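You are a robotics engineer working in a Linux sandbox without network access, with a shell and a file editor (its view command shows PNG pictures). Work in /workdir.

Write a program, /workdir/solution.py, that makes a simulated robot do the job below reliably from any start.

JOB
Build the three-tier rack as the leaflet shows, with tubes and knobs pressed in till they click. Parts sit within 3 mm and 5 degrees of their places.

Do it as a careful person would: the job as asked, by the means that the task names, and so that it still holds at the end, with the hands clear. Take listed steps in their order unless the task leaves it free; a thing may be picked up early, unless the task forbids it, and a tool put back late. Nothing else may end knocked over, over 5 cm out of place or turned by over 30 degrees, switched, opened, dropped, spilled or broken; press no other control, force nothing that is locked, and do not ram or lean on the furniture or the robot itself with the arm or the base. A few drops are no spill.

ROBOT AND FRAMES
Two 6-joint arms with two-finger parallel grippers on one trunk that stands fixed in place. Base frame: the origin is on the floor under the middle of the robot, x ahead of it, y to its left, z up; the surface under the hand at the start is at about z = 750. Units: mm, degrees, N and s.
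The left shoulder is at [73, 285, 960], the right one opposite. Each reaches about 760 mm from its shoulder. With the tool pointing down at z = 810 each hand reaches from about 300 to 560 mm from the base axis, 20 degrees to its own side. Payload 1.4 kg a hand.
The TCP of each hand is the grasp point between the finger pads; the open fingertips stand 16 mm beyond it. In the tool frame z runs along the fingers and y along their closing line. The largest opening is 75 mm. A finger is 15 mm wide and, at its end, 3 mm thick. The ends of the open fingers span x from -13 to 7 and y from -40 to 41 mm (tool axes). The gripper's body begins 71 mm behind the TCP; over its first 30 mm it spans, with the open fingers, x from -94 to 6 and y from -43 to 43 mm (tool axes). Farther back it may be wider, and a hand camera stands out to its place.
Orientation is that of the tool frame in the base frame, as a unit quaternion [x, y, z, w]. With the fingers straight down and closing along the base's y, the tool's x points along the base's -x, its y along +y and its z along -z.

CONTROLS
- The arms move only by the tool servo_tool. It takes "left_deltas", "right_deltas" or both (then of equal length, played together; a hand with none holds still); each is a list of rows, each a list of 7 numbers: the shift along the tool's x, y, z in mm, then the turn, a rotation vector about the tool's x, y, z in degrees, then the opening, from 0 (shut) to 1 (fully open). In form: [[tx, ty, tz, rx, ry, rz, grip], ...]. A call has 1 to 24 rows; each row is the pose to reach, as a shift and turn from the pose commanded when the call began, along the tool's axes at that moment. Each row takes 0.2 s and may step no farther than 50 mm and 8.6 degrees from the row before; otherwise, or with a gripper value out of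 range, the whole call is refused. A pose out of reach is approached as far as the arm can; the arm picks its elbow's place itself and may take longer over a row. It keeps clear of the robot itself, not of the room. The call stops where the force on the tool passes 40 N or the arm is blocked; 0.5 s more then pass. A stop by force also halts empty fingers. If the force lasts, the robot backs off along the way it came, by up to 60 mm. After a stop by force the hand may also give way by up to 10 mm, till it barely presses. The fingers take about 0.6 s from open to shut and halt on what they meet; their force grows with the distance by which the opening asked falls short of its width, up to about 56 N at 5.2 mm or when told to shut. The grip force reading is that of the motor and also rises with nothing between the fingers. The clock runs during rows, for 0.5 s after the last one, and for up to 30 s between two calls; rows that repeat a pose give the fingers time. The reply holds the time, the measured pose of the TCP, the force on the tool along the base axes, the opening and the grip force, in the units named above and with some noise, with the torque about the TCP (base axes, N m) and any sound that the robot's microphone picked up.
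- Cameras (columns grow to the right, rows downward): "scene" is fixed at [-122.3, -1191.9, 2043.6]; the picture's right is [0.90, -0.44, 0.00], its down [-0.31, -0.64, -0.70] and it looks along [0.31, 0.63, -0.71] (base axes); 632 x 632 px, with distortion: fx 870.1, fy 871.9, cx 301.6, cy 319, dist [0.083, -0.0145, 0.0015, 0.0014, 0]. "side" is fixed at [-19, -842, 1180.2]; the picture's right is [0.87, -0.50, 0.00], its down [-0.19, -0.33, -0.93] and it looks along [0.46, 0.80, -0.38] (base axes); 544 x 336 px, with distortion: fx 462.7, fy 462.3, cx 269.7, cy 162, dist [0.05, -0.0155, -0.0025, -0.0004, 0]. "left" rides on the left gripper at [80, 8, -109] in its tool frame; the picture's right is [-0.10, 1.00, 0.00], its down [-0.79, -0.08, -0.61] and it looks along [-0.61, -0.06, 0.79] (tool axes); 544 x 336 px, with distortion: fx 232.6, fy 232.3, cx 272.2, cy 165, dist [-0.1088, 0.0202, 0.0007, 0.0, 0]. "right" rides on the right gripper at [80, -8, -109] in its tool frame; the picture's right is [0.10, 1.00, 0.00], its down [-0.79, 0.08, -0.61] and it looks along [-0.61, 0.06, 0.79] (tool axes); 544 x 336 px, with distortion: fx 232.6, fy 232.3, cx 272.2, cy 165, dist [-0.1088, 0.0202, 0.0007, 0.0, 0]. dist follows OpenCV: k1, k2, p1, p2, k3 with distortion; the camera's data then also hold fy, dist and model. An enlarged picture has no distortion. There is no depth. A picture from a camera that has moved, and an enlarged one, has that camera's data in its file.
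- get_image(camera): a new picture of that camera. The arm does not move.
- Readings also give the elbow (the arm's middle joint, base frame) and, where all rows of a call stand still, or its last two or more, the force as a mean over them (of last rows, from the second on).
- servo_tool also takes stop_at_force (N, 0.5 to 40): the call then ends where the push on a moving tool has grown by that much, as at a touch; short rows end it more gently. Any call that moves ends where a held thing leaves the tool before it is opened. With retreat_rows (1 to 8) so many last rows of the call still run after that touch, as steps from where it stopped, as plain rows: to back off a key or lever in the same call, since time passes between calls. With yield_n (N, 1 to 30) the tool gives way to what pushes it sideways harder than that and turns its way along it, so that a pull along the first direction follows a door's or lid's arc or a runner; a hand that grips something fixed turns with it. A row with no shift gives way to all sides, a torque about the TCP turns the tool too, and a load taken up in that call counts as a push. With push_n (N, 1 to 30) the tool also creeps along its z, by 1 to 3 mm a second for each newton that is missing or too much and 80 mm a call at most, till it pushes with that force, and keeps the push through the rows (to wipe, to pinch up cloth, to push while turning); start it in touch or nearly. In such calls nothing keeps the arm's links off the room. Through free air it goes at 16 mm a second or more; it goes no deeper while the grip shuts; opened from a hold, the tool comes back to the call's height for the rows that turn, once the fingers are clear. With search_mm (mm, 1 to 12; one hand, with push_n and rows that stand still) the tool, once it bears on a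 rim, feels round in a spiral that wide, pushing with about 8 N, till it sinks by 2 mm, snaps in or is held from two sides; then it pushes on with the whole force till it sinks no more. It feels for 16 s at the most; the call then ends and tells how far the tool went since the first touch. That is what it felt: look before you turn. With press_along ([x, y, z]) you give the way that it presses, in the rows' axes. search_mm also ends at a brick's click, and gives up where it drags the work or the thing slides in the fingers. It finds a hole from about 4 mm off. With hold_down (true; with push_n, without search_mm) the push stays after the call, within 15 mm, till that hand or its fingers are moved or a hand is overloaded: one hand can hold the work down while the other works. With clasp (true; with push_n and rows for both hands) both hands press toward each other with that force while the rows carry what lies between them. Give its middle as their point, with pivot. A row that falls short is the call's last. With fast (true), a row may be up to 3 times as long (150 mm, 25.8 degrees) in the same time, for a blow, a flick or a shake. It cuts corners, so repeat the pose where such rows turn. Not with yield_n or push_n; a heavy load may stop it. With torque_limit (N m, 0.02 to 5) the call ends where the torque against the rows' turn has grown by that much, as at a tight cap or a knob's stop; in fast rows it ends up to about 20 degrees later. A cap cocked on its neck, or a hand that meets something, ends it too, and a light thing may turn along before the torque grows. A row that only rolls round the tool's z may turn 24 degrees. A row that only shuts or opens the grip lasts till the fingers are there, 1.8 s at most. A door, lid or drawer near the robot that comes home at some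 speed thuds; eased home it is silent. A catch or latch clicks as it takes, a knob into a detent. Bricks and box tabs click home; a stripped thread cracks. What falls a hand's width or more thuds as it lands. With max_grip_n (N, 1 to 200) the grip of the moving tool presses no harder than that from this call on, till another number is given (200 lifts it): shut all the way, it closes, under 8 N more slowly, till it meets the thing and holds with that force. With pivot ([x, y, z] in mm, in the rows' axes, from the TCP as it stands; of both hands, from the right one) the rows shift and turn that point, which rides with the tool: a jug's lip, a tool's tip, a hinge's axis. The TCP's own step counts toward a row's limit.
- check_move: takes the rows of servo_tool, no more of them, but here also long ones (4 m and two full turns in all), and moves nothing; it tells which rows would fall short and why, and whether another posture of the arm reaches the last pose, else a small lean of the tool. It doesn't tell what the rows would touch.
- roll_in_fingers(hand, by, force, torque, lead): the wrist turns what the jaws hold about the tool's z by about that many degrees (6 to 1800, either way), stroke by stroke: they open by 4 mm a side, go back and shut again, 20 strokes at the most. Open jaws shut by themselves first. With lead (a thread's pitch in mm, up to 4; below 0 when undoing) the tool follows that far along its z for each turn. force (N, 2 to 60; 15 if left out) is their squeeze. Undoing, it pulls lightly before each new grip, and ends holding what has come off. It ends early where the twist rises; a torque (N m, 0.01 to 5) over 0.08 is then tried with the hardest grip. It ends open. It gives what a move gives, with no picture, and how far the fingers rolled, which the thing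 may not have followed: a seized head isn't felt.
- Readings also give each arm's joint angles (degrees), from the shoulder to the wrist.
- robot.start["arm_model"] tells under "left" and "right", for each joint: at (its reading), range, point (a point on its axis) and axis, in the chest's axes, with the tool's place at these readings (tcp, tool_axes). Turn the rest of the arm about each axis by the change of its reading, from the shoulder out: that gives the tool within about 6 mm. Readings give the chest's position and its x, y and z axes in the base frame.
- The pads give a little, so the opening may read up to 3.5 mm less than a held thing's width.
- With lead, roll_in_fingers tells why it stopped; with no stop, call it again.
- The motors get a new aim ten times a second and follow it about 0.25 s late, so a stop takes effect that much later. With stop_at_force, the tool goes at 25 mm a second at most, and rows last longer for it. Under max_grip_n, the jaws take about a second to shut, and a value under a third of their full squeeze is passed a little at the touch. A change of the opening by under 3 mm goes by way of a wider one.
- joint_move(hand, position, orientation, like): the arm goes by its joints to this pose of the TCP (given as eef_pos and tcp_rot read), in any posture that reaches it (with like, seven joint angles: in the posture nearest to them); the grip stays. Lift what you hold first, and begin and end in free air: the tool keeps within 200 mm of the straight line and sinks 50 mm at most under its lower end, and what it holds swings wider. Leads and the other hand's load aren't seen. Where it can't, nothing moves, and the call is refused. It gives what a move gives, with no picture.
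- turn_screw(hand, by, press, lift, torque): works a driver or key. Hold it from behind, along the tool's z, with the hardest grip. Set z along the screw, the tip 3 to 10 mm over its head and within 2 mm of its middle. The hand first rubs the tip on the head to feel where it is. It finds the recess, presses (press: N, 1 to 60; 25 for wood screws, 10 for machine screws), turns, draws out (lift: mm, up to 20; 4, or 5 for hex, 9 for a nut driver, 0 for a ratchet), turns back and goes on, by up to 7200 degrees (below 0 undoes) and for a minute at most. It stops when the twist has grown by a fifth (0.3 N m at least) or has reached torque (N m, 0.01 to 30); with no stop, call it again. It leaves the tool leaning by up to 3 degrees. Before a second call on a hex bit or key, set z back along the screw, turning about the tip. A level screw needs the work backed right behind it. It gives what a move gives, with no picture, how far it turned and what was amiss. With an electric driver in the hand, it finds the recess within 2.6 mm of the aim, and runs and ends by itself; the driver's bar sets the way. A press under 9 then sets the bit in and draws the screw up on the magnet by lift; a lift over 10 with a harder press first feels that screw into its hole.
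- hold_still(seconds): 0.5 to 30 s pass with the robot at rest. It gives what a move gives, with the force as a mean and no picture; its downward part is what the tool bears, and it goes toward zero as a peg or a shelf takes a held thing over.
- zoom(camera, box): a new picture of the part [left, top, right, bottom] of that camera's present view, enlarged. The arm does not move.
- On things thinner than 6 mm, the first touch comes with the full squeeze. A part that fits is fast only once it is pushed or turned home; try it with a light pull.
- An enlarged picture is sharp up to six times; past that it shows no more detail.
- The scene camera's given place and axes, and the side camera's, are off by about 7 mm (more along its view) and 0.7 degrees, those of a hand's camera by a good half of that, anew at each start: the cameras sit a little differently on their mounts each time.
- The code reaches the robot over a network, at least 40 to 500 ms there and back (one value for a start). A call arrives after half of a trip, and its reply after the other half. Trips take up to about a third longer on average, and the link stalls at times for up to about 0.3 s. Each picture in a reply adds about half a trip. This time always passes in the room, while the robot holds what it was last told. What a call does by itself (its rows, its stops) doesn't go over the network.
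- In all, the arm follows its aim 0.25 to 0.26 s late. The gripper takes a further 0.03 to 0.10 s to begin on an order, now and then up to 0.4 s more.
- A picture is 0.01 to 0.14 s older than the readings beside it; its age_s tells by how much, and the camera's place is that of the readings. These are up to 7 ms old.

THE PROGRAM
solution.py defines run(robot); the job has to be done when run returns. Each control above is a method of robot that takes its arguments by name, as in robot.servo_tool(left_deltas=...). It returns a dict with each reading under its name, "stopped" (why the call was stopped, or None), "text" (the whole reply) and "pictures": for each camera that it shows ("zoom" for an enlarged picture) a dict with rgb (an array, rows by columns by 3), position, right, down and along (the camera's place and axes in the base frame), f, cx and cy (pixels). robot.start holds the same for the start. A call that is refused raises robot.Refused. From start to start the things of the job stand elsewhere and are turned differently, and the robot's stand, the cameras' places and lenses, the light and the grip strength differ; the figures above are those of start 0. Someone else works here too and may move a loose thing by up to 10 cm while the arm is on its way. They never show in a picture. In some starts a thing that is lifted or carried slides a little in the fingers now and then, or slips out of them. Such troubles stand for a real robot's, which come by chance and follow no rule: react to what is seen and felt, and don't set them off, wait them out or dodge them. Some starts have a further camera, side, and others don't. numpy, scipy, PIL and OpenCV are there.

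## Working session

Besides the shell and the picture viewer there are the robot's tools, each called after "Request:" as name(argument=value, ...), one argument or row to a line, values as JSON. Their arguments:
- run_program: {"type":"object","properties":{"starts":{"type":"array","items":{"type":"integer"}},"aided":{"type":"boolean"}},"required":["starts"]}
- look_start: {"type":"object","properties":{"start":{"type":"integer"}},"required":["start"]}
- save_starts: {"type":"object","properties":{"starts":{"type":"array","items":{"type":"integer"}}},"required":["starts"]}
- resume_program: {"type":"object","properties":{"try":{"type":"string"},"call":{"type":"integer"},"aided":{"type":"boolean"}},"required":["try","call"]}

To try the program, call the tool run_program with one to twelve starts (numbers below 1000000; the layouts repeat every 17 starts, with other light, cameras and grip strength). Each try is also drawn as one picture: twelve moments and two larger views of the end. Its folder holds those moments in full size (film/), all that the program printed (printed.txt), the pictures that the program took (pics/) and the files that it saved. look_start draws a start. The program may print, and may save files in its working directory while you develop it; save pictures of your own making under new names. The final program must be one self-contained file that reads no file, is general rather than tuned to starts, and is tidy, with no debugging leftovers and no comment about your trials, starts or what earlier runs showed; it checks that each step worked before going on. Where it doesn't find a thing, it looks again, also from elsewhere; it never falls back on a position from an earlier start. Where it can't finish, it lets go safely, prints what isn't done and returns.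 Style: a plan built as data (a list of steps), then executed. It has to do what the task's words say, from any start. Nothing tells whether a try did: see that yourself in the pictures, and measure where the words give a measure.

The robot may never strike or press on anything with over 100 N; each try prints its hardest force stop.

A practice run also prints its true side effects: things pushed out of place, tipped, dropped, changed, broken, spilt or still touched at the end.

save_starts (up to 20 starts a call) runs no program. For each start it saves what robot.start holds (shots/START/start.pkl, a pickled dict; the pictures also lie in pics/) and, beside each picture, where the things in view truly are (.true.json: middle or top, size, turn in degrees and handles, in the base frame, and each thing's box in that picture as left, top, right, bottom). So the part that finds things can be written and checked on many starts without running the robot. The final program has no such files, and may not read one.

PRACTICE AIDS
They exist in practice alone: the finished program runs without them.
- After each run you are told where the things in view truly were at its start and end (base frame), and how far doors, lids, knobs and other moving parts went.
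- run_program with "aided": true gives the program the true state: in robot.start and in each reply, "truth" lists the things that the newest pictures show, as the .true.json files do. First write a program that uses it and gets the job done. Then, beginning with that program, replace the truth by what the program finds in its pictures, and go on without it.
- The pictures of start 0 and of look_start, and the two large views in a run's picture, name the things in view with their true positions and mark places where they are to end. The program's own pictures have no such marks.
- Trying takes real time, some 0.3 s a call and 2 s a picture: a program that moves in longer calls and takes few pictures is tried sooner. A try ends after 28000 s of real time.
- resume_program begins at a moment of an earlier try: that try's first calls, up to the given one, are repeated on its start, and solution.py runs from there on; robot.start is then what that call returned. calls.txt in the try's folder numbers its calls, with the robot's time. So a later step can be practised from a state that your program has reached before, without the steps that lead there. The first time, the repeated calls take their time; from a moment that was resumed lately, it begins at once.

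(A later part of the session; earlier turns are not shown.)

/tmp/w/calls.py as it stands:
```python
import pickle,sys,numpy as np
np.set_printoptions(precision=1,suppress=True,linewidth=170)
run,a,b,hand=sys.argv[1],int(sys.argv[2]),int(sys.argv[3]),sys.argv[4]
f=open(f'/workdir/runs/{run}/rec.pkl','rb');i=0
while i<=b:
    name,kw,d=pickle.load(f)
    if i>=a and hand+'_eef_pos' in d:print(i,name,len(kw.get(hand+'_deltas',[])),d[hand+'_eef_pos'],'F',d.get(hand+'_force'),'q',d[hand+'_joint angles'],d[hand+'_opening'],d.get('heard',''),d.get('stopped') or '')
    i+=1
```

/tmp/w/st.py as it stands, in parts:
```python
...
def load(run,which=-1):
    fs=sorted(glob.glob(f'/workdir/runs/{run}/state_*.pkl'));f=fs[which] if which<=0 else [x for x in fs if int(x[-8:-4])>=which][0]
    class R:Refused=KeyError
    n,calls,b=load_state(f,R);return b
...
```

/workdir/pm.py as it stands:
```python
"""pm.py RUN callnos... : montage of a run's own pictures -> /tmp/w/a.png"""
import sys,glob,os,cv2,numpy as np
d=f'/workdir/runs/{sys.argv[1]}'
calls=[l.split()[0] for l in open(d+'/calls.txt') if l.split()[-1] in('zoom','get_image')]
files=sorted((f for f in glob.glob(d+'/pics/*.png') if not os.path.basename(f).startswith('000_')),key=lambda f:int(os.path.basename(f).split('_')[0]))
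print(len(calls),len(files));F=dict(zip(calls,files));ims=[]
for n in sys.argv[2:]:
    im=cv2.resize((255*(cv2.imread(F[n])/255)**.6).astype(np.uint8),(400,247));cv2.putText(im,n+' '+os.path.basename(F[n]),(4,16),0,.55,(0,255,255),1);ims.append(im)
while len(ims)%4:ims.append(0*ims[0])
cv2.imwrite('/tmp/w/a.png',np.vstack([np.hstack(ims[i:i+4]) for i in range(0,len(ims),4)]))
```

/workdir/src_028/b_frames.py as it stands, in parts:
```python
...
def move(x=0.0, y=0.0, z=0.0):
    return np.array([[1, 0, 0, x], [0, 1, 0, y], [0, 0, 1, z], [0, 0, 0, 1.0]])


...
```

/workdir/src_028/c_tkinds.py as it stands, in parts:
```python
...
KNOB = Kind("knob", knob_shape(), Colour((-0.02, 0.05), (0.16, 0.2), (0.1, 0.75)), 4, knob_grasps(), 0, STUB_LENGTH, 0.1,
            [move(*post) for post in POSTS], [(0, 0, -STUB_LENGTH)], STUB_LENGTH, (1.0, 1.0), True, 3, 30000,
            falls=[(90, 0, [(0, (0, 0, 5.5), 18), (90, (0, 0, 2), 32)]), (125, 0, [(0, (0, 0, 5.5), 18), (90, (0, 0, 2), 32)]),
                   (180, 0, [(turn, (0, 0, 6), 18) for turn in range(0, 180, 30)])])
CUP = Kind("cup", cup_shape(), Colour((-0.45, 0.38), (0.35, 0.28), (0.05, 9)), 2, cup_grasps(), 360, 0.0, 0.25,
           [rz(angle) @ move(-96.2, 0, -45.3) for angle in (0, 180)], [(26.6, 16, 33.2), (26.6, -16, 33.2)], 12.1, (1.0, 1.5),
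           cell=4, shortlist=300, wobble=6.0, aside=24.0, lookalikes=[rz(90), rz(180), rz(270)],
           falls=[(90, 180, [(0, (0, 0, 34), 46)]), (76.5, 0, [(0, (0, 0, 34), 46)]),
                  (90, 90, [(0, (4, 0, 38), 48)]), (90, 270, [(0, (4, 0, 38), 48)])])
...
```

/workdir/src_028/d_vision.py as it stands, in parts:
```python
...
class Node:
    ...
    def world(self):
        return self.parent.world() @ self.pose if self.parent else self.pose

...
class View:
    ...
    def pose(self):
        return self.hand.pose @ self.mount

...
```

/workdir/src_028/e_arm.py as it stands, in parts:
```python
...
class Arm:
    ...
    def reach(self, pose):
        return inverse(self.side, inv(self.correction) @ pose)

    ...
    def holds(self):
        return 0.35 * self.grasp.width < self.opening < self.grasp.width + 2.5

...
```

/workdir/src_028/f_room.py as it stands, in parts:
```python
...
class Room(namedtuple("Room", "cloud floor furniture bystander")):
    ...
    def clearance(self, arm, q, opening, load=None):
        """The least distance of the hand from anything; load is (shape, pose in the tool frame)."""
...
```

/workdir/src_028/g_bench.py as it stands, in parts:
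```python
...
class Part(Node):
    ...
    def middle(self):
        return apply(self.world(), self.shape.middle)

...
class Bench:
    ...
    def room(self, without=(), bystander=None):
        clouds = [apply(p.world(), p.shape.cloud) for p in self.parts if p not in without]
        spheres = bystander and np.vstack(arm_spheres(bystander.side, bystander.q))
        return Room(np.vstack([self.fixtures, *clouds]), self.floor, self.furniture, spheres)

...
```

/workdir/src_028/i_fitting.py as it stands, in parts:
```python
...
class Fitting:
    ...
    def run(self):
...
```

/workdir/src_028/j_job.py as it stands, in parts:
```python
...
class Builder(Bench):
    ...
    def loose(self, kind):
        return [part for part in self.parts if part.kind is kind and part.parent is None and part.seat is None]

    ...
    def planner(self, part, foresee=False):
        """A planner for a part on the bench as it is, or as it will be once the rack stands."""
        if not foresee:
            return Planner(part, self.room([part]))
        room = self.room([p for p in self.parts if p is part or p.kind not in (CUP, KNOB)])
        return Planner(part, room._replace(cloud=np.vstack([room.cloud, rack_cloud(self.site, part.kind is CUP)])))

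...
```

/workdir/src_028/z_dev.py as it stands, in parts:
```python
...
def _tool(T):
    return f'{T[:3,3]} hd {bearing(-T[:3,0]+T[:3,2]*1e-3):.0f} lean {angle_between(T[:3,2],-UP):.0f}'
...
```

Request:
run_program(
  starts=[102,103,106,109,112,116],
)

```text
start 102: the program ran to its end; ended at 1837 s after 1038 calls; force stops 0; side effects: none; picture: runs/028_start102/film.png
truly, at the start (base frame, mm): green bottom tray middle [500.0, -53.0, 773.0], turned -179.0 degrees; pink middle tray middle [564.0, 156.0, 777.0], turned -84.0 degrees; cream top tray middle [400.0, 215.0, 777.0], turned -90.0 degrees; hanging cup middle [353.0, 70.0, 774.0], turned -169.0 degrees; hanging cup middle [313.0, -79.0, 774.0], turned 114.0 degrees; tray divider middle [345.0, -280.0, 781.0], turned -90.0 degrees; tray divider middle [345.0, -350.0, 781.0], turned -90.0 degrees; tray divider middle [345.0, -420.0, 781.0], turned -90.0 degrees; rack tube middle [560.0, -266.0, 808.0], turned 90.0 degrees; rack tube middle [560.0, -322.0, 808.0], turned 90.0 degrees; rack tube middle [560.0, -378.0, 808.0], turned 90.0 degrees; rack tube middle [560.0, -434.0, 808.0], turned 90.0 degrees; rack tube middle [505.0, -266.0, 808.0], turned 90.0 degrees; rack tube middle [505.0, -322.0, 808.0], turned 90.0 degrees; rack tube middle [505.0, -378.0, 808.0], turned 90.0 degrees; rack tube middle [505.0, -434.0, 808.0], turned 90.0 degrees
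truly, at the end (base frame, mm): green bottom tray middle [341.0, -17.0, 773.0], turned 150.0 degrees; pink middle tray middle [340.0, -17.0, 890.0], turned -30.0 degrees; cream top tray middle [340.0, -18.0, 1003.0], turned -30.0 degrees; hanging cup middle [292.0, -176.0, 774.0], turned -31.0 degrees; hanging cup middle [571.0, -159.0, 774.0], turned 91.0 degrees; tray divider middle [340.0, -17.0, 1011.0], turned -30.0 degrees; tray divider middle [341.0, -18.0, 785.0], turned -30.0 degrees; tray divider middle [340.0, -17.0, 898.0], turned -30.0 degrees; rack tube middle [287.0, 59.0, 833.0], turned 140.0 degrees; rack tube middle [247.0, -8.0, 833.0], turned 140.0 degrees; rack tube middle [286.0, 59.0, 946.0], turned 140.0 degrees; rack tube middle [247.0, -8.0, 946.0], turned 161.0 degrees; rack tube middle [435.0, -26.0, 833.0], turned 120.0 degrees; rack tube middle [395.0, -94.0, 833.0], turned 121.0 degrees; rack tube middle [434.0, -27.0, 946.0], turned 121.0 degrees; rack tube middle [395.0, -94.0, 946.0], turned 142.0 degrees
Starting over: the knob is not between the fingers
Starting over: there is no way to take a knob to its place
Starting over: there is no way to take a knob to its place
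Starting over: there is no way to take a knob to its place
Starting over: there is no way to take a knob to its place
Starting over: there is no way to take a knob to its place
Starting over: there is no way to take a knob to its place
Starting over: there is no way to take a knob to its place
Giving up: the knob did not get to its place
Not in place: knob (tier 3), cup (tier 3), cup (tier 3)
step 21 calls 1038 sim 1837s cpu 466s mem 253

start 103: the program ran to its end; ended at 1319 s after 966 calls; force stops 0; side effects: none; picture: runs/028_start103/film.png
truly, at the start (base frame, mm): green bottom tray middle [441.0, 100.0, 773.0], turned 14.0 degrees; pink middle tray middle [581.0, 456.0, 775.0], turned 174.0 degrees; cream top tray middle [326.0, 357.0, 777.0], turned -49.0 degrees; hanging cup middle [319.0, 601.0, 774.0], turned -78.0 degrees; hanging cup middle [232.0, 54.0, 774.0], turned 67.0 degrees; tray divider middle [295.0, -80.0, 781.0], turned -90.0 degrees; tray divider middle [295.0, -150.0, 781.0], turned -90.0 degrees; tray divider middle [295.0, -220.0, 781.0], turned -90.0 degrees; rack tube middle [510.0, -66.0, 808.0], turned 90.0 degrees; rack tube middle [510.0, -122.0, 808.0], turned 90.0 degrees; rack tube middle [510.0, -178.0, 808.0], turned 90.0 degrees; rack tube middle [510.0, -234.0, 808.0], turned 90.0 degrees; rack tube middle [455.0, -66.0, 808.0], turned 90.0 degrees; rack tube middle [455.0, -122.0, 808.0], turned 90.0 degrees; rack tube middle [455.0, -178.0, 808.0], turned 90.0 degrees; rack tube middle [455.0, -234.0, 808.0], turned 90.0 degrees
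truly, at the end (base frame, mm): green bottom tray middle [330.0, 82.0, 773.0], turned -30.0 degrees; pink middle tray middle [329.0, 82.0, 890.0], turned 150.0 degrees; cream top tray middle [329.0, 82.0, 1003.0], turned -30.0 degrees; hanging cup middle [408.0, 36.0, 1000.0], turned 150.0 degrees; hanging cup middle [249.0, 127.0, 1000.0], turned -30.0 degrees; tray divider middle [328.0, 82.0, 1011.0], turned -30.0 degrees; tray divider middle [330.0, 83.0, 785.0], turned -31.0 degrees; tray divider middle [329.0, 83.0, 898.0], turned -30.0 degrees; rack tube middle [275.0, 159.0, 833.0], turned 139.0 degrees; rack tube middle [236.0, 91.0, 833.0], turned 139.0 degrees; rack tube middle [275.0, 159.0, 946.0], turned 138.0 degrees; rack tube middle [235.0, 91.0, 946.0], turned 160.0 degrees; rack tube middle [423.0, 73.0, 833.0], turned 119.0 degrees; rack tube middle [384.0, 6.0, 833.0], turned 119.0 degrees; rack tube middle [423.0, 73.0, 946.0], turned 119.0 degrees; rack tube middle [383.0, 5.0, 946.0], turned 140.0 degrees
Starting over: the divider is not between the fingers
The rack is built.
step 24 calls 966 sim 1318s cpu 108s mem 243

start 106: the program ran to its end; ended at 1449 s after 910 calls; force stops 0; side effects: none; picture: runs/028_start106/film.png
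truly, at the start (base frame, mm): green bottom tray middle [504.0, -7.0, 773.0], turned -71.0 degrees; pink middle tray middle [590.0, 317.0, 777.0], turned -6.0 degrees; cream top tray middle [400.0, 265.0, 777.0], turned -90.0 degrees; hanging cup middle [356.0, 41.0, 774.0], turned 42.0 degrees; hanging cup middle [248.0, 165.0, 780.0], turned 61.0 degrees; tray divider middle [345.0, -230.0, 781.0], turned -90.0 degrees; tray divider middle [345.0, -300.0, 781.0], turned -90.0 degrees; tray divider middle [345.0, -370.0, 781.0], turned -90.0 degrees; rack tube middle [560.0, -216.0, 808.0], turned 90.0 degrees; rack tube middle [560.0, -272.0, 808.0], turned 90.0 degrees; rack tube middle [560.0, -328.0, 808.0], turned 90.0 degrees; rack tube middle [560.0, -384.0, 808.0], turned 90.0 degrees; rack tube middle [505.0, -216.0, 808.0], turned 90.0 degrees; rack tube middle [505.0, -272.0, 808.0], turned 90.0 degrees; rack tube middle [505.0, -328.0, 808.0], turned 90.0 degrees; rack tube middle [505.0, -384.0, 808.0], turned 90.0 degrees
truly, at the end (base frame, mm): green bottom tray middle [350.0, 3.0, 773.0], turned -45.0 degrees; pink middle tray middle [349.0, 3.0, 890.0], turned -45.0 degrees; cream top tray middle [349.0, 3.0, 1003.0], turned -45.0 degrees; hanging cup middle [283.0, 67.0, 1000.0], turned -45.0 degrees; hanging cup middle [414.0, -62.0, 1000.0], turned 135.0 degrees; tray divider middle [349.0, 4.0, 785.0], turned -45.0 degrees; tray divider middle [349.0, 4.0, 1011.0], turned -45.0 degrees; tray divider middle [350.0, 3.0, 898.0], turned -45.0 degrees; rack tube middle [438.0, -30.0, 833.0], turned 105.0 degrees; rack tube middle [383.0, -85.0, 833.0], turned 128.0 degrees; rack tube middle [437.0, -30.0, 946.0], turned 125.0 degrees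; rack tube middle [382.0, -85.0, 946.0], turned 125.0 degrees; rack tube middle [317.0, 91.0, 833.0], turned 125.0 degrees; rack tube middle [261.0, 36.0, 833.0], turned 145.0 degrees; rack tube middle [316.0, 91.0, 946.0], turned 145.0 degrees; rack tube middle [261.0, 35.0, 946.0], turned 145.0 degrees
Starting over: the cup is not between the fingers
Starting over: the knob is not between the fingers
The rack is built.
step 24 calls 910 sim 1448s cpu 240s mem 267

start 109: the program ran to its end; ended at 1568 s after 1084 calls; force stops 0; side effects: none; picture: runs/028_start109/film.png
truly, at the start (base frame, mm): green bottom tray middle [523.0, -22.0, 773.0], turned -114.0 degrees; pink middle tray middle [534.0, 240.0, 777.0], turned -91.0 degrees; cream top tray middle [332.0, 232.0, 777.0], turned 137.0 degrees; hanging cup middle [276.0, 7.0, 774.0], turned 129.0 degrees; hanging cup middle [328.0, -127.0, 774.0], turned -57.0 degrees; tray divider middle [345.0, -280.0, 781.0], turned -90.0 degrees; tray divider middle [345.0, -350.0, 781.0], turned -90.0 degrees; tray divider middle [345.0, -420.0, 781.0], turned -90.0 degrees; rack tube middle [560.0, -266.0, 808.0], turned 90.0 degrees; rack tube middle [560.0, -322.0, 808.0], turned 90.0 degrees; rack tube middle [560.0, -378.0, 808.0], turned 90.0 degrees; rack tube middle [560.0, -434.0, 808.0], turned 90.0 degrees; rack tube middle [505.0, -266.0, 808.0], turned 90.0 degrees; rack tube middle [505.0, -322.0, 808.0], turned 90.0 degrees; rack tube middle [505.0, -378.0, 808.0], turned 90.0 degrees; rack tube middle [505.0, -434.0, 808.0], turned 90.0 degrees
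truly, at the end (base frame, mm): green bottom tray middle [340.0, 7.0, 773.0], turned -29.0 degrees; pink middle tray middle [340.0, 7.0, 890.0], turned 151.0 degrees; cream top tray middle [339.0, 7.0, 1003.0], turned 151.0 degrees; hanging cup middle [421.0, -36.0, 1000.0], turned 151.0 degrees; hanging cup middle [259.0, 52.0, 1000.0], turned -29.0 degrees; tray divider middle [339.0, 8.0, 1011.0], turned -29.0 degrees; tray divider middle [340.0, 8.0, 785.0], turned -29.0 degrees; tray divider middle [340.0, 8.0, 898.0], turned -29.0 degrees; rack tube middle [284.0, 83.0, 833.0], turned 140.0 degrees; rack tube middle [246.0, 15.0, 833.0], turned 141.0 degrees; rack tube middle [284.0, 83.0, 946.0], turned 140.0 degrees; rack tube middle [246.0, 14.0, 946.0], turned 162.0 degrees; rack tube middle [434.0, -1.0, 833.0], turned 120.0 degrees; rack tube middle [395.0, -69.0, 833.0], turned 121.0 degrees; rack tube middle [433.0, 0.0, 946.0], turned 142.0 degrees; rack tube middle [396.0, -68.0, 946.0], turned 142.0 degrees
Starting over: stopped in row 8 (left hand): the held thing left the tool; the commanded pose is now the measured one
The rack is built.
step 24 calls 1084 sim 1568s cpu 184s mem 261

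start 112: the program ran to its end; ended at 1083 s after 856 calls; force stops 0; side effects: none; picture: runs/028_start112/film.png
truly, at the start (base frame, mm): green bottom tray middle [407.0, 21.0, 773.0], turned 80.0 degrees; pink middle tray middle [535.0, 309.0, 777.0], turned -99.0 degrees; cream top tray middle [399.0, 294.0, 777.0], turned -92.0 degrees; hanging cup middle [239.0, 380.0, 777.0], turned 171.0 degrees; hanging cup middle [269.0, 127.0, 774.0], turned -74.0 degrees; tray divider middle [345.0, -180.0, 781.0], turned -90.0 degrees; tray divider middle [345.0, -250.0, 781.0], turned -90.0 degrees; tray divider middle [345.0, -320.0, 781.0], turned -90.0 degrees; rack tube middle [560.0, -166.0, 808.0], turned 90.0 degrees; rack tube middle [560.0, -222.0, 808.0], turned 90.0 degrees; rack tube middle [560.0, -278.0, 808.0], turned 90.0 degrees; rack tube middle [560.0, -334.0, 808.0], turned 90.0 degrees; rack tube middle [505.0, -166.0, 808.0], turned 90.0 degrees; rack tube middle [505.0, -222.0, 808.0], turned 90.0 degrees; rack tube middle [505.0, -278.0, 808.0], turned 90.0 degrees; rack tube middle [505.0, -334.0, 808.0], turned 90.0 degrees
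truly, at the end (base frame, mm): green bottom tray middle [338.0, 23.0, 773.0], turned 150.0 degrees; pink middle tray middle [337.0, 23.0, 890.0], turned 150.0 degrees; cream top tray middle [337.0, 23.0, 1003.0], turned 150.0 degrees; hanging cup middle [416.0, -23.0, 1000.0], turned 150.0 degrees; hanging cup middle [257.0, 69.0, 1000.0], turned -30.0 degrees; tray divider middle [337.0, 23.0, 1011.0], turned -30.0 degrees; tray divider middle [338.0, 24.0, 785.0], turned -30.0 degrees; tray divider middle [337.0, 24.0, 898.0], turned -30.0 degrees; rack tube middle [283.0, 100.0, 833.0], turned 120.0 degrees; rack tube middle [244.0, 32.0, 833.0], turned 160.0 degrees; rack tube middle [282.0, 99.0, 946.0], turned 140.0 degrees; rack tube middle [244.0, 32.0, 946.0], turned 160.0 degrees; rack tube middle [431.0, 14.0, 833.0], turned 100.0 degrees; rack tube middle [392.0, -53.0, 833.0], turned 120.0 degrees; rack tube middle [431.0, 14.0, 946.0], turned 121.0 degrees; rack tube middle [392.0, -53.0, 946.0], turned 120.0 degrees
Starting over: the cup is not between the fingers
Starting over: the cup is not between the fingers
The rack is built.
step 24 calls 856 sim 1083s cpu 118s mem 294

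start 116: the program ran to its end; ended at 2219 s after 1304 calls; force stops 0; side effects: none; picture: runs/028_start116/film.png
truly, at the start (base frame, mm): green bottom tray middle [482.0, 51.0, 773.0], turned 179.0 degrees; pink middle tray middle [536.0, 381.0, 777.0], turned 176.0 degrees; cream top tray middle [348.0, 399.0, 777.0], turned 87.0 degrees; hanging cup middle [318.0, -9.0, 774.0], turned -82.0 degrees; hanging cup middle [282.0, 180.0, 779.0], turned -53.0 degrees; tray divider middle [295.0, -180.0, 781.0], turned -90.0 degrees; tray divider middle [295.0, -250.0, 781.0], turned -90.0 degrees; tray divider middle [295.0, -320.0, 781.0], turned -90.0 degrees; rack tube middle [510.0, -166.0, 808.0], turned 90.0 degrees; rack tube middle [510.0, -222.0, 808.0], turned 90.0 degrees; rack tube middle [510.0, -278.0, 808.0], turned 90.0 degrees; rack tube middle [510.0, -334.0, 808.0], turned 90.0 degrees; rack tube middle [455.0, -166.0, 808.0], turned 90.0 degrees; rack tube middle [455.0, -222.0, 808.0], turned 90.0 degrees; rack tube middle [455.0, -278.0, 808.0], turned 90.0 degrees; rack tube middle [455.0, -334.0, 808.0], turned 90.0 degrees
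truly, at the end (base frame, mm): green bottom tray middle [318.0, -7.0, 773.0], turned 150.0 degrees; pink middle tray middle [317.0, -7.0, 890.0], turned 150.0 degrees; cream top tray middle [317.0, -7.0, 1003.0], turned -30.0 degrees; hanging cup middle [366.0, 148.0, 774.0], turned 30.0 degrees; hanging cup middle [538.0, -70.0, 774.0], turned 150.0 degrees; tray divider middle [482.0, -273.0, 773.0], turned -85.0 degrees; tray divider middle [317.0, -7.0, 785.0], turned -30.0 degrees; tray divider middle [317.0, -6.0, 898.0], turned -30.0 degrees; rack tube middle [263.0, 69.0, 833.0], turned 139.0 degrees; rack tube middle [224.0, 2.0, 833.0], turned 120.0 degrees; rack tube middle [263.0, 70.0, 946.0], turned 159.0 degrees; rack tube middle [224.0, 2.0, 946.0], turned 159.0 degrees; rack tube middle [411.0, -16.0, 833.0], turned 100.0 degrees; rack tube middle [372.0, -84.0, 833.0], turned 100.0 degrees; rack tube middle [411.0, -16.0, 946.0], turned 120.0 degrees; rack tube middle [372.0, -84.0, 946.0], turned 120.0 degrees
Starting over: stopped in row 7 (right hand): the held thing left the tool; the commanded pose is now the measured one
Starting over: no divider is to be seen
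Starting over: no divider is to be seen
Starting over: no divider is to be seen
Starting over: no divider is to be seen
Starting over: no divider is to be seen
Starting over: no divider is to be seen
Giving up: the divider did not get to its place
Not in place: divider (tier 3), knob (tier 3), knob (tier 3), knob (tier 3), knob (tier 3), cup (tier 3), cup (tier 3)
step 17 calls 1304 sim 2219s cpu 304s mem 235
```

```bash
cd /workdir; grep -E 'STEP|PICK|TROUBLE|EXAMINED|picked False|part knob|site' runs/028_start102/log.txt | sed -E 's/ +/ /g' | grep -vE 'tube|divider' | cut -c1-175 | tail -48; echo; grep -E 'STEP|PICK|TROUBLE|EXAMINED|picked|STOP' runs/028_start116/log.txt | sed -E 's/ +/ /g'| tail -16 | cut -c1-175; echo;  grep -E -B3 -A5 'TROUBLE' runs/028_start109/log.txt | sed -E 's/ +/ /g'| cut -c1-175
```

```text
[86 131s] part knob [ 374.9 -316.8 771.4] yaw -0.1 tilt 0.6 bottom 755.9
[86 131s] part knob [ 514.5 -175. 763.1] yaw -0.1 tilt 0.7 bottom 747.6
[86 131s] part knob [ 418. -212. 765.] yaw 0.0 tilt 0.2 bottom 749.5
[86 131s] part knob [ 656. -361.8 765. ] yaw -0.2 tilt 0.7 bottom 749.4
[86 131s] site [340. -20. 796.] 150.0
[86 131s] ======== STEP 0 clear_site cup 2
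[86 131s] PICK cup at [ 348. 67.8 767.8] right cost 2.5 pick [ 371.4 68.8 787. ] hd 102 lean 21 place [ 385.9 -183.3 793.5] hd 30 lean 21 TABLE
[107 172s] PICK cup at [309.4 -81.4 766.5] right cost 2.3 pick [ 315.5 -103.4 786.3] hd 25 lean 20 place [ 570.9 -183.8 793.5] hd 0 lean 21 TABLE
[126 205s] ======== STEP 1 clear_site knob 2
[126 205s] ======== STEP 2 found_rack green tray 0
[126 205s] PICK green tray at [499.7 -55. 773. ] left cost 1.1 pick [463.8 -2.2 783.5] hd 1 lean 21 place [ 336.6 43.8 783.5] hd -30 lean 21 TABLE
[146 241s] ======== STEP 3 lay_ready cup 2
[146 241s] PICK cup at [ 377.9 -160.2 771.7] right cost 4.1 pick [ 380.9 -164.9 791.6] hd 120 lean 12 place [ 288.6 -179.2 793.8] hd -30 lean 12 TABLE
[168 285s] ======== STEP 4 lay_ready knob 2
[374 587s] ======== STEP 10 fill_seat pink tray 0
[374 587s] PICK pink tray at [ 563.6 151.3 776.7] left cost 1.5 pick [ 513.7 116.3 783.2] hd -84 lean 21 place [339.2 -79.9 895.8] hd -30 lean 21 seat
[590 930s] ======== STEP 16 fill_seat cream tray 1
[590 930s] PICK cream tray at [ 398.7 207.3 779.4] left cost 1.6 pick [ 452.1 178.9 786.8] hd -91 lean 26 place [ 393. 11. 1009.] hd -30 lean 26 seat
[689 1069s] ======== STEP 18 fill_seat knob 2
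[689 1069s] PICK knob at [ 418. -212. 765.] right cost 3.2 pick [ 414.2 -213.5 782.9] hd 20 lean 31 place [ 432.5 -33. 1042.6] hd 50 lean 31 seat
[696 1087s] TROUBLE Trouble('the knob is not between the fingers') fill_seat|carry_out|pick
[696 1087s] PICK knob at [ 374.9 -316.8 771.4] right cost 3.4 pick [ 371. -316.8 789.3] hd -0 lean 30 place [ 432.5 -33. 1042.6] hd 50 lean 31 seat
[730 1134s] ======== STEP 19 fill_seat knob 2
[730 1134s] PICK knob at [ 423.1 -211. 765.2] right cost 3.7 pick [ 420.9 -214.7 783. ] hd 60 lean 31 place [ 284.4 52.6 1042.1] hd 50 lean 31 seat
[736 1142s] picked False open 35.5 inhand 
[740 1154s] EXAMINED knob [ 437.9 -113.2 755.2] axis 62 tilt 91 True
[740 1154s] PICK knob at [ 514.5 -175. 763.1] right cost 4.0 pick [ 510.5 -176.4 780.9] hd 20 lean 32 place [ 284.4 52.6 1042.1] hd 50 lean 31 seat
[772 1206s] ======== STEP 20 fill_seat knob 2
[772 1206s] PICK knob at [ 656. -361.8 765. ] right cost 4.2 pick [ 651.7 -361.7 782.8] hd 0 lean 32 place [ 394.8 -101.1 1042.9] hd 50 lean 31 seat
[802 1251s] ======== STEP 21 fill_seat knob 2
[802 1251s] TROUBLE Trouble('there is no way to take a knob to its place') fill_seat|choose
[835 1329s] EXAMINED knob [ 437. -112.5 755.3] axis 63 tilt 90 True
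[835 1329s] TROUBLE Trouble('there is no way to take a knob to its place') fill_seat|choose
[867 1414s] EXAMINED knob [ 437.3 -113.7 755.7] axis 63 tilt 90 True
[867 1414s] TROUBLE Trouble('there is no way to take a knob to its place') fill_seat|choose
[901 1498s] EXAMINED knob [ 437.4 -113.4 755.5] axis 63 tilt 90 True
[901 1498s] TROUBLE Trouble('there is no way to take a knob to its place') fill_seat|choose
[938 1583s] EXAMINED knob [ 437.3 -113.8 755.7] axis 62 tilt 91 True
[938 1583s] TROUBLE Trouble('there is no way to take a knob to its place') fill_seat|choose
[974 1668s] EXAMINED knob [ 437. -114.1 756. ] axis 63 tilt 91 True
[974 1668s] TROUBLE Trouble('there is no way to take a knob to its place') fill_seat|choose
[1007 1754s] EXAMINED knob [ 437.4 -113.6 756. ] axis 63 tilt 90 True
[1007 1754s] TROUBLE Trouble('there is no way to take a knob to its place') fill_seat|choose

[579 948s] picked True open 12.7 inhand [ 1. 0.2 -0.4 -0. 0.1 0. ]
[598 976s] servo_tool STOP None HEARD snap
[604 983s] ======== STEP 16 fill_seat cream tray 1
[604 983s] PICK cream tray at [ 347.4 400.8 777.6] left cost 1.3 pick [ 295.7 432.9 785. ] hd 86 lean 21 place [ 372.9 25.3 1009. ] hd -30 lean 21 seat
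[616 1004s] picked True open 2.6 inhand [ 1.6 -0.4 -0.7 0.8 0.2 -0.1]
[641 1049s] ======== STEP 17 fill_seat divider 2
[641 1049s] PICK divider at [ 293.1 -182. 780.5] right cost 5.9 pick [ 291.4 -181.9 796.3] hd 0 lean 12 place [ 480.7 -251.8 810.7] hd 0 lean 12 TABLE
[653 1070s] picked True open 3.3 inhand [ 0.4 -1.7 -3.6 -0.8 -0.1 0. ]
[656 1076s] servo_tool STOP stopped in row 7 (right hand): the held thing left the tool; the commanded pose is now the measured one HEARD None
[656 1076s] TROUBLE Trouble('stopped in row 7 (right hand): the held thing left the tool; the commanded pose is now the measured one') fill_seat|carry_out|set_down|slide|follo
[836 1400s] TROUBLE Trouble('no divider is to be seen') fill_seat|at_hand
[931 1565s] TROUBLE Trouble('no divider is to be seen') fill_seat|at_hand
[1024 1727s] TROUBLE Trouble('no divider is to be seen') fill_seat|at_hand
[1120 1892s] TROUBLE Trouble('no divider is to be seen') fill_seat|at_hand
[1214 2057s] TROUBLE Trouble('no divider is to be seen') fill_seat|at_hand
[1304 2219s] TROUBLE Trouble('no divider is to be seen') fill_seat|at_hand

[448 705s] fit379 r0 0.08s s1.0 pink 0.76[0.78/255] [ 535. 240. 794.8] col 0.63
[450 708s] grip left 0 2.6 miss [ 0.2 0.1 -1.1 0. 0.1 0.2]
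[452 713s] servo_tool STOP stopped in row 8 (left hand): the held thing left the tool; the commanded pose is now the measured one HEARD None
[452 713s] TROUBLE Trouble('stopped in row 8 (left hand): the held thing left the tool; the commanded pose is now the measured one') fill_seat|carry_out|pick|lift|rise|slide|f
[454 715s] grip left 24 24.1 miss [ 0. 0.3 -0. 0. 0. 0.1]
[455 719s] travel left [ 319. 265.9 984.7] hd -8 lean 4 miss [ 0.2 -0.4 -0.2]
[457 725s] travel right [ 291.9 -358.2 999. ] hd -14 lean 25 miss [-2.6 -0.7 1.6]
[458 727s] travel left [ 210. 113.7 983. ] hd -52 lean 4 miss [-0.5 -1.1 1.6]
[460 727s] fit389 r0 0.07s s0.3 pink 0.74[0.75/492] [ 528.3 236.4 795.7] col 0.98
```

View /workdir/runs/028_start116/film.png

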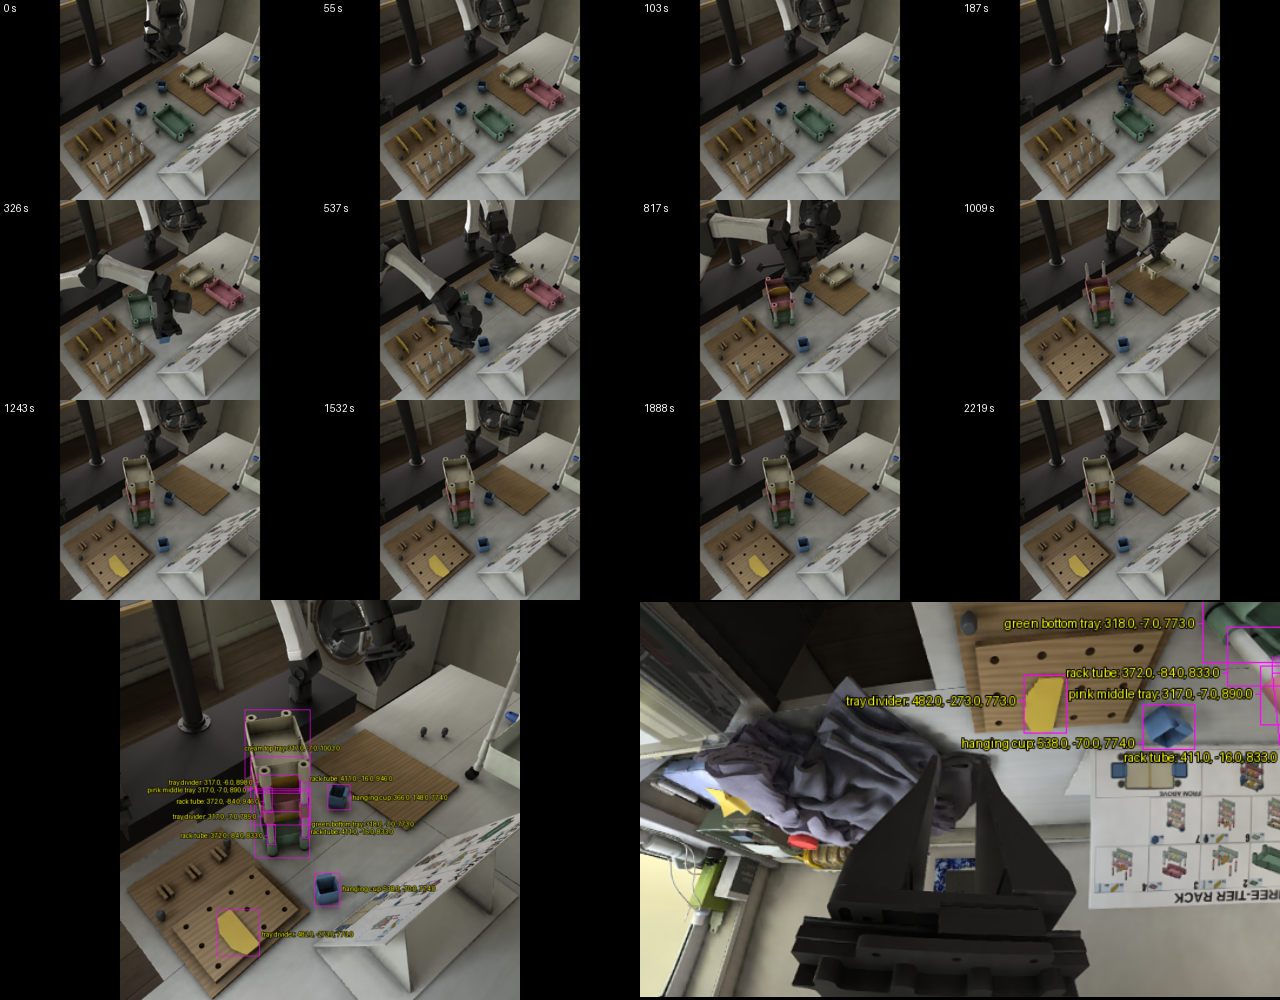

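```bash
cd /workdir; awk '/^\[64[1-9] |^\[65[0-8] /' runs/028_start116/log.txt | sed -E 's/ +/ /g'| cut -c1-150; python3 /tmp/w/calls.py 028_start116 650 657 right | cut -c1-170; grep -E '^\[(69[0-6]|73[0-9]) ' runs/028_start102/log.txt | grep -vE ' r[12] ' | sed -E 's/ +/ /g'| cut -c1-130 | head -40; python3 pm.py 028_start116 644 649 653 655; cp /tmp/w/a.png /tmp/w/b.png; awk '$NF=="zoom"||$NF=="get_image"{printf "%s ",$1}' runs/028_start102/calls.txt | tr ' ' '\n' | awk '$1>688&&$1<742' | tr '\n' ' '; grep -n "def knob_shape" -A12 src/c_shapes.py; grep -n "def divider_shape" -A12 src/c_shapes.py;  grep -n "def gripper_solids" -B22 -A22 src/c_shapes.py
```

```text
[641 1049s] fit320 r0 0.61s s1.4 cream 0.73[0.81/306, 0.69/513] tube 0.00[] tube 0.00[] tube 0.74[0.79/57] tube 0.55[0.69/16] pink 0.68[0.85/36, 0.65/
[641 1049s] watch 2 [[ 0.1 -0.6 0.2] [ 0.1 -0.6 0.3] [ 0.1 -0.6 0.1] [ 0.1 -0.6 0.1]] rot [-0. -0. -0.] miss [ 0.8 -0. 0.5] inhand aim [ 0. 0.]
[641 1049s] ======== STEP 17 fill_seat divider 2
[641 1049s] PICK divider at [ 293.1 -182. 780.5] right cost 5.9 pick [ 291.4 -181.9 796.3] hd 0 lean 12 place [ 480.7 -251.8 810.7] hd 0 lean 12 TABLE
[642 1055s] travel right [ 292.6 -183.8 862.2] hd 0 lean 12 miss [-1.2 1.9 -0.8]
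[643 1057s] grip right 22 21.3 miss [ 0.3 2.6 1.5 0.2 -0.1 0.1]
[644 1057s] fit321 r0 0.05s s0.7 divider 0.76[0.78/147] [ 297. -182.5 757.5] col 0.61
[648 1062s] fit322 r0 0.03s s0.6 divider 0.67[0.68/146] [ 296.3 -181.2 757.2] col 0.59
[650 1066s] grip right 0 3.3 miss [-0. -0.3 0.5 -0.2 -0.1 0.1]
[653 1070s] fit323 r0 0.03s s1.4 divider 0.69[0.73/78] [ 294.1 -183.3 824.7] col 0.62
[653 1070s] picked True open 3.3 inhand [ 0.4 -1.7 -3.6 -0.8 -0.1 0. ]
[654 1073s] travel right [ 482.2 -250.7 870.1] hd -0 lean 13 miss [ 0.3 -0.7 2. ]
[655 1073s] fit324 r0 0.02s s1.8 divider 0.65[0.68/77] [ 481.4 -251.1 838.7] col 0.33
[656 1076s] servo_tool STOP stopped in row 7 (right hand): the held thing left the tool; the commanded pose is now the measured one HEARD None
[656 1076s] TROUBLE Trouble('stopped in row 7 (right hand): the held thing left the tool; the commanded pose is now the measured one') fill_seat|carry
[658 1078s] grip right 22 22.2 miss [-0.1 0.3 -0.6 0. 0. 0.1]
650 servo_tool 2 [294.0, -173.4, 799.5] F [-0.5, 0.4, 0.4] q [26.3, 9.8, 0.0, 138.6, 17.7, 94.4, 30.6] 3.3  
651 servo_tool 3 [294.2, -173.7, 799.5] F [0.3, -0.7, 1.0] q [26.2, 9.8, 0.0, 138.6, 17.7, 94.3, 30.6] 3.3  
652 servo_tool 8 [293.1, -173.8, 864.0] F [0.3, 0.2, -3.5] q [26.3, 0.3, 0.0, 131.0, 35.1, 94.2, 30.5] 3.3  
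654 servo_tool 9 [482.6, -245.9, 874.6] F [-4.7, 0.4, -0.9] q [6.1, 31.5, 0.0, 87.7, 44.7, 89.8, 10.6] 3.3  
656 servo_tool 7 [485.1, -246.1, 837.0] F [-0.5, -0.5, 2.2] q [6.3, 35.1, 0.0, 91.0, 38.1, 90.4, 10.7] 0.0  stopped in row 7 (right hand): the held thing left the tool; t
657 joint_move 0 [485.3, -246.2, 837.3] F [-1.5, 0.7, 0.4] q [6.3, 35.0, 0.0, 91.0, 38.2, 90.4, 10.7] 0.0  
[690 1077s] travel right [ 415.1 -214.1 849.8] hd 20 lean 31 miss [-0.9 0.6 -1.9]
[691 1079s] grip right 36 36.0 miss [-0.6 0.9 -1.6 0.4 0.1 0.5]
[692 1079s] fit418 r0 0.03s s0.9 knob 0.90[0.96/67] [ 423.2 -211. 762.7] col 0.97
[695 1083s] fit419 r0 0.05s s2.5 knob 0.20[0.21/70] [ 427. -216.4 762.5] col 0.43
[695 1083s] fit421 r0 0.05s s3.2 knob 0.28[0.30/56] [ 421.2 -223.8 772.6] col 0.41
[695 1083s] fit422 r0 0.05s s4.5 knob 0.26[0.28/63] [ 411.4 -227.6 775.8] col 0.47
[695 1083s] fit423 r0 0.04s s3.7 knob 0.25[0.27/60] [ 420.3 -224.2 772.9] col 0.40
[695 1083s] fit425 r0 0.05s s3.4 knob 0.23[0.24/54] [ 422.5 -224.1 772.3] col 0.42
[695 1083s] fit426 r0 0.05s s2.4 knob 0.20[0.21/70] [ 413.9 -222.8 767. ] col 0.48
[695 1083s] fit428 r0 0.04s s3.3 knob 0.26[0.28/57] [ 421.2 -224. 772.6] col 0.46
[695 1083s] fit429 r0 0.03s s3.4 knob 0.19[0.20/56] [ 423. -223.9 771.9] col 0.39
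[696 1087s] TROUBLE Trouble('the knob is not between the fingers') fill_seat|carry_out|pick
[696 1087s] PICK knob at [ 374.9 -316.8 771.4] right cost 3.4 pick [ 371. -316.8 789.3] hd -0 lean 30 place [ 432.5 -33. 1042.6] h
[730 1134s] fit437 r0 0.13s s1.3 knob 0.93[0.96/52, 0.97/52] cream 0.82[0.87/135, 0.80/115] [ 435.3 -29.9 1022.6] col 0.78
[730 1134s] watch 2 [[-0.3 -0.1 0.1]] rot [ 0.4 0.8 0. ] miss [ 1. -0.4 -0.5] inhand aim [ 0. 0.]
[730 1134s] ======== STEP 19 fill_seat knob 2
[730 1134s] PICK knob at [ 423.1 -211. 765.2] right cost 3.7 pick [ 420.9 -214.7 783. ] hd 60 lean 31 place [ 284.4 52.6 1042.1] h
[731 1141s] travel right [ 421.5 -216.3 849.4] hd 60 lean 32 miss [-0.6 1.7 -1.4]
[732 1142s] grip right 36 35.5 miss [-0.5 1.7 -1.4 -0.2 0.2 0.1]
[733 1142s] fit438 r0 0.05s s2.1 knob 0.13[0.13/66] [ 425.5 -215.9 761.4] col 0.31
[733 1142s] fit440 r0 0.04s s1.2 knob 0.13[0.13/66] [ 426.4 -217.8 760.8] col 0.32
[733 1142s] fit441 r0 0.05s s1.2 knob 0.14[0.15/66] [ 426.6 -217.5 760.4] col 0.32
[733 1142s] fit442 r0 0.07s s1.6 knob 0.14[0.15/65] [ 428.6 -220.6 764.8] col 0.29
[733 1142s] fit444 r0 0.06s s1.2 knob 0.14[0.15/66] [ 426.8 -217.5 760.4] col 0.32
[733 1142s] fit445 r0 0.06s s1.3 knob 0.12[0.12/66] [ 424.8 -219.4 763.1] col 0.30
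[733 1142s] fit447 r0 0.07s s1.2 knob 0.16[0.17/66] [ 425.6 -218.2 761.4] col 0.32
[733 1142s] fit448 r0 0.05s s1.2 knob 0.16[0.17/64] [ 426.2 -217.8 760.9] col 0.30
[735 1142s] fit450 r0 0.05s s1.0 knob 0.49[0.52/70] [ 432.1 -127.9 760. ] col 0.89
[736 1142s] fit456 r0 0.03s s0.4 knob 0.82[0.87/66] [ 435.6 -112.6 756.4] col 0.92
[736 1142s] picked False open 35.5 inhand 
[737 1150s] travel right [ 414.4 -204.9 912.3] hd 27 lean 24 miss [ 0.7 2.4 1.1]
[739 1154s] travel right [ 287.4 -137.2 921. ] hd -23 lean 36 miss [-0.3 -0.5 -0.5]
615 615
689 692 695 699 702 707 710 711 714 715 718 719 721 722 729 730 733 734 735 736 738 740 145:def knob_shape():
146-    """The origin is where the head meets the stub below it."""
147-    shape = Shape(2)
148-    stub(shape)
149-    shape.round_side((0, 0), (9, 0), (9, 13.7), 8)
150-    shape.round_side((0, 0), (9, 13.7), (6.1, 18), 3)
151-    shape.circle(9, 0, count=24)
152-    shape.circle(6.1, 18, count=16)
153-    return shape.finish()
154-
155-
156-def divider_shape():
157-    """The origin is the middle of the flat lower edge; y is the long way."""
156:def divider_shape():
157-    """The origin is the middle of the flat lower edge; y is the long way."""
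158-    shape = Shape(3)
159-    half = [(48.1, 0), (51, 4.2), (51, 32), (22, 46)]
160-    contour = half + [(-y, z) for y, z in half[::-1]]
161-    for x in (1.9, -1.9):
162-        shape.line([(x, y, z) for y, z in contour + contour[:1]])
163-    for y, z in contour:
164-        shape.line([(1.9, y, z), (-1.9, y, z)], 2)
165-    shape.solid([(x, y, z) for x in (1.9, -1.9) for y, z in contour])
166-    return shape.finish()
167-
168-
186-
187-FINGER = [Solid([(x, y, z) for x, z, thickness in corners for y in (0, thickness)]) for corners in (
188-    [(6.5, 12.8, 2.5), (-7, 15.6, 2.5), (-32, -16, 6.3), (7.7, -16, 6.3)],
189-    [(-32, -16, 6.3), (7.7, -16, 6.3), (-76, -64, 26), (8, -64, 26)])]
190-HAND_BODY = [Solid(box((-94, 7), (-45, 45), (-101, -62))), Solid(box((-85, -5), (-38, 38), (-205, -101))),
191-             Solid(box((-5, 95), (-20, 20), (-150, -125)))]
192-CAMERA_BODY = Solid(apply(move(92, 0, -124) @ ry(-38), box((-15, 15), (-23, 23), (-15, 15))))
193-
194-
195-def finger_poses(opening):
196-    return [move(y=opening / 2), move(y=-opening / 2) @ np.diag([1.0, -1, 1, 1])]
197-
198-
199-def fingers_shape(opening):
200-    """The outline of the fingers as their own camera sees them."""
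201-    shape = Shape(2)
202-    for pose in finger_poses(opening):
203-        shape.line(apply(pose, [(8, 21.5, -52.6), (7.7, 6.2, -15.6), (6.5, 2, 12.8), (6.5, 0, 12.8),
204-                                (-7, 0, 15.6), (-36.5, 0.75, -22)]))
205-    return shape
206-
207-
208:def gripper_solids(opening):
209-    """The gripper as (solid, pose in the tool frame), fingers first."""
210-    fingers = [(solid, pose) for pose in finger_poses(opening) for solid in FINGER]
211-    return fingers + [(solid, np.eye(4)) for solid in HAND_BODY + [CAMERA_BODY]]
212-
213-Traceback (most recent call last):
  File "/workdir/pm.py", line 8, in <module>
    im=cv2.resize((255*(cv2.imread(F[n])/255)**.6).astype(np.uint8),(400,247));cv2.putText(im,n+' '+os.path.basename(F[n]),(4,16),0,.55,(0,255,255),1);ims.append(im)
                                   ~^^^
KeyError: '649'
```

```bash
cd /workdir; cat > /tmp/w/pm2.py <<'E'
import subprocess,cv2,numpy as np,sys
ims=[]
for a in sys.argv[1:]:
    subprocess.run(['python3','/workdir/pm.py',*a.split()],capture_output=True);ims.append(cv2.imread('/tmp/w/a.png'))
cv2.imwrite('/tmp/w/a.png',np.vstack(ims))
E
python3 /tmp/w/pm2.py "028_start116 644 648 653 655" "028_start102 692 695 733 734 735 736 738 740"
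```

```text
(no output)
```

View /tmp/w/a.png

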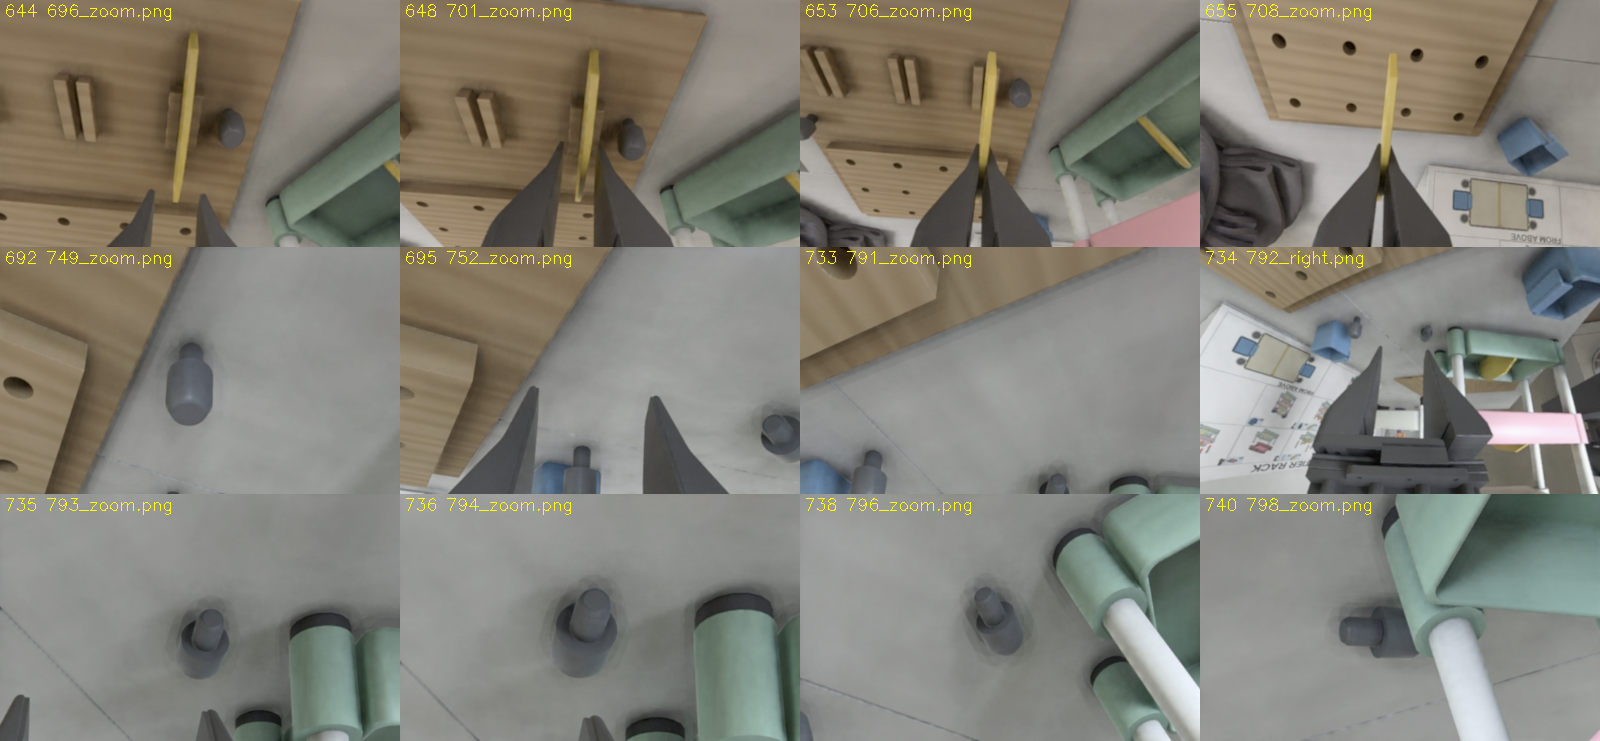

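```bash
cd /tmp/w; cat st.py; cat > b1.py <<'E'
from st import *
b=load('028_start102',802);S.L=lambda *a:0
k,=b.loose(KNOB);print(k.middle(),k.fall.pose[2,2],[ (p.kind.name,p.middle()) for p in b.loose(CUP)])
pl=b.planner(k)
for arm,g in pl.holds(b.arms):
    T=k.world()@g.pose
    print(arm.name,S._tool(T),g.opening,[round(pl.room.clearance(arm,arm.reach(move(z=h)@T),g.opening),1) for h in (0,20,65)])
E
python3 b1.py 2>&1 | cut -c1-150 | sed 's/np.float64//g'; grep -n "LIMITS\|RANGE" /workdir/src/b_frames.py | head -4; grep -n "def pointing" -A6 /workdir/src/*.py
```

```text
import sys,os,glob;sys.path.insert(0,'/workdir');os.chdir('/tmp/w')
import solution as S
from solution import *
S._D.save=False;S.L=lambda *a:None
def load(run,which=-1):
    fs=sorted(glob.glob(f'/workdir/runs/{run}/state_*.pkl'));f=fs[which] if which<=0 else [x for x in fs if int(x[-8:-4])>=which][0]
    class R:Refused=KeyError
    n,calls,b=load_state(f,R);return b
def why(pl,arm,T,o):
    q=arm.reach(T)
    if strain(q)==math.inf:return None
    l,h=arm_spheres(arm.side,q)
    return f'str {strain(q):.1f} guard {guard_gap(arm.side,q-arm.bias,o):.0f} own {sphere_gap(np.vstack([l[-2:],h]),l[:3])+10:.0f} all {pl.room.clearance(arm,q,o):.0f}'
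[ 437.9 -113.2  755.2] 6.123233995736766e-17 [('cup', array([ 293.7, -183.4,  771.2])), ('cup', array([ 574.4, -161.4,  773.3]))]
left [ 432.5 -111.   764.9] hd -28 lean 31 52 [(-49.0), (-47.9), (-52.3)]
left [ 431.3 -110.3  764.5] hd -28 lean 38 52 [(-57.4), (-39.7), (-51.9)]
left [ 430.  -109.6  763.9] hd -28 lean 45 52 [(-44.3), (-55.1), (-54.2)]
right [ 439.2 -110.9  763.9] hd 62 lean 2 38 [(-52.4), (-42.2), (-24.7)]
right [ 438.4 -112.4  764.7] hd 62 lean 12 38 [(-38.9), (-40.7), (-24.0)]
right [ 437.5 -113.9  765.1] hd 62 lean 21 38 [(-31.0), (-33.2), (-25.7)]
right [ 436.6 -115.8  764.9] hd 62 lean 31 38 [(-10.8), (-10.3), (-10.6)]
right [ 435.9 -117.   764.5] hd 62 lean 38 38 [(-10.3), (-8.6), (-5.1)]
right [ 435.3 -118.3  763.9] hd 62 lean 45 38 [(-10.3), (-8.9), (-6.7)]
right [ 437.4 -113.5  763.9] hd -28 lean 2 52 [(-13.3), (-11.0), (-10.5)]
right [ 435.9 -112.7  764.7] hd -28 lean 12 52 [(-33.2), (-33.0), (-20.7)]
right [ 434.3 -111.9  765.1] hd -28 lean 21 52 [(-55.2), (-57.6), (-44.5)]
right [ 432.5 -111.   764.9] hd -28 lean 31 52 [(-45.8), (-54.8), (-46.6)]
right [ 431.3 -110.3  764.5] hd -28 lean 38 52 [(-50.2), (-55.0), (-54.7)]
right [ 430.  -109.6  763.9] hd -28 lean 45 52 [(-55.3), (-54.4), (-47.4)]
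/workdir/src/b_frames.py:68:def pointing(heading, lean):
/workdir/src/b_frames.py-69-    """Tool axes with the fingers down, leaning towards the heading and closing across it."""
/workdir/src/b_frames.py-70-    return rz(heading) @ ry(180 - lean)
/workdir/src/b_frames.py-71-
/workdir/src/b_frames.py-72-
/workdir/src/b_frames.py-73-# ---------------------------------------------------------------- kinematics
/workdir/src/b_frames.py-74-
```

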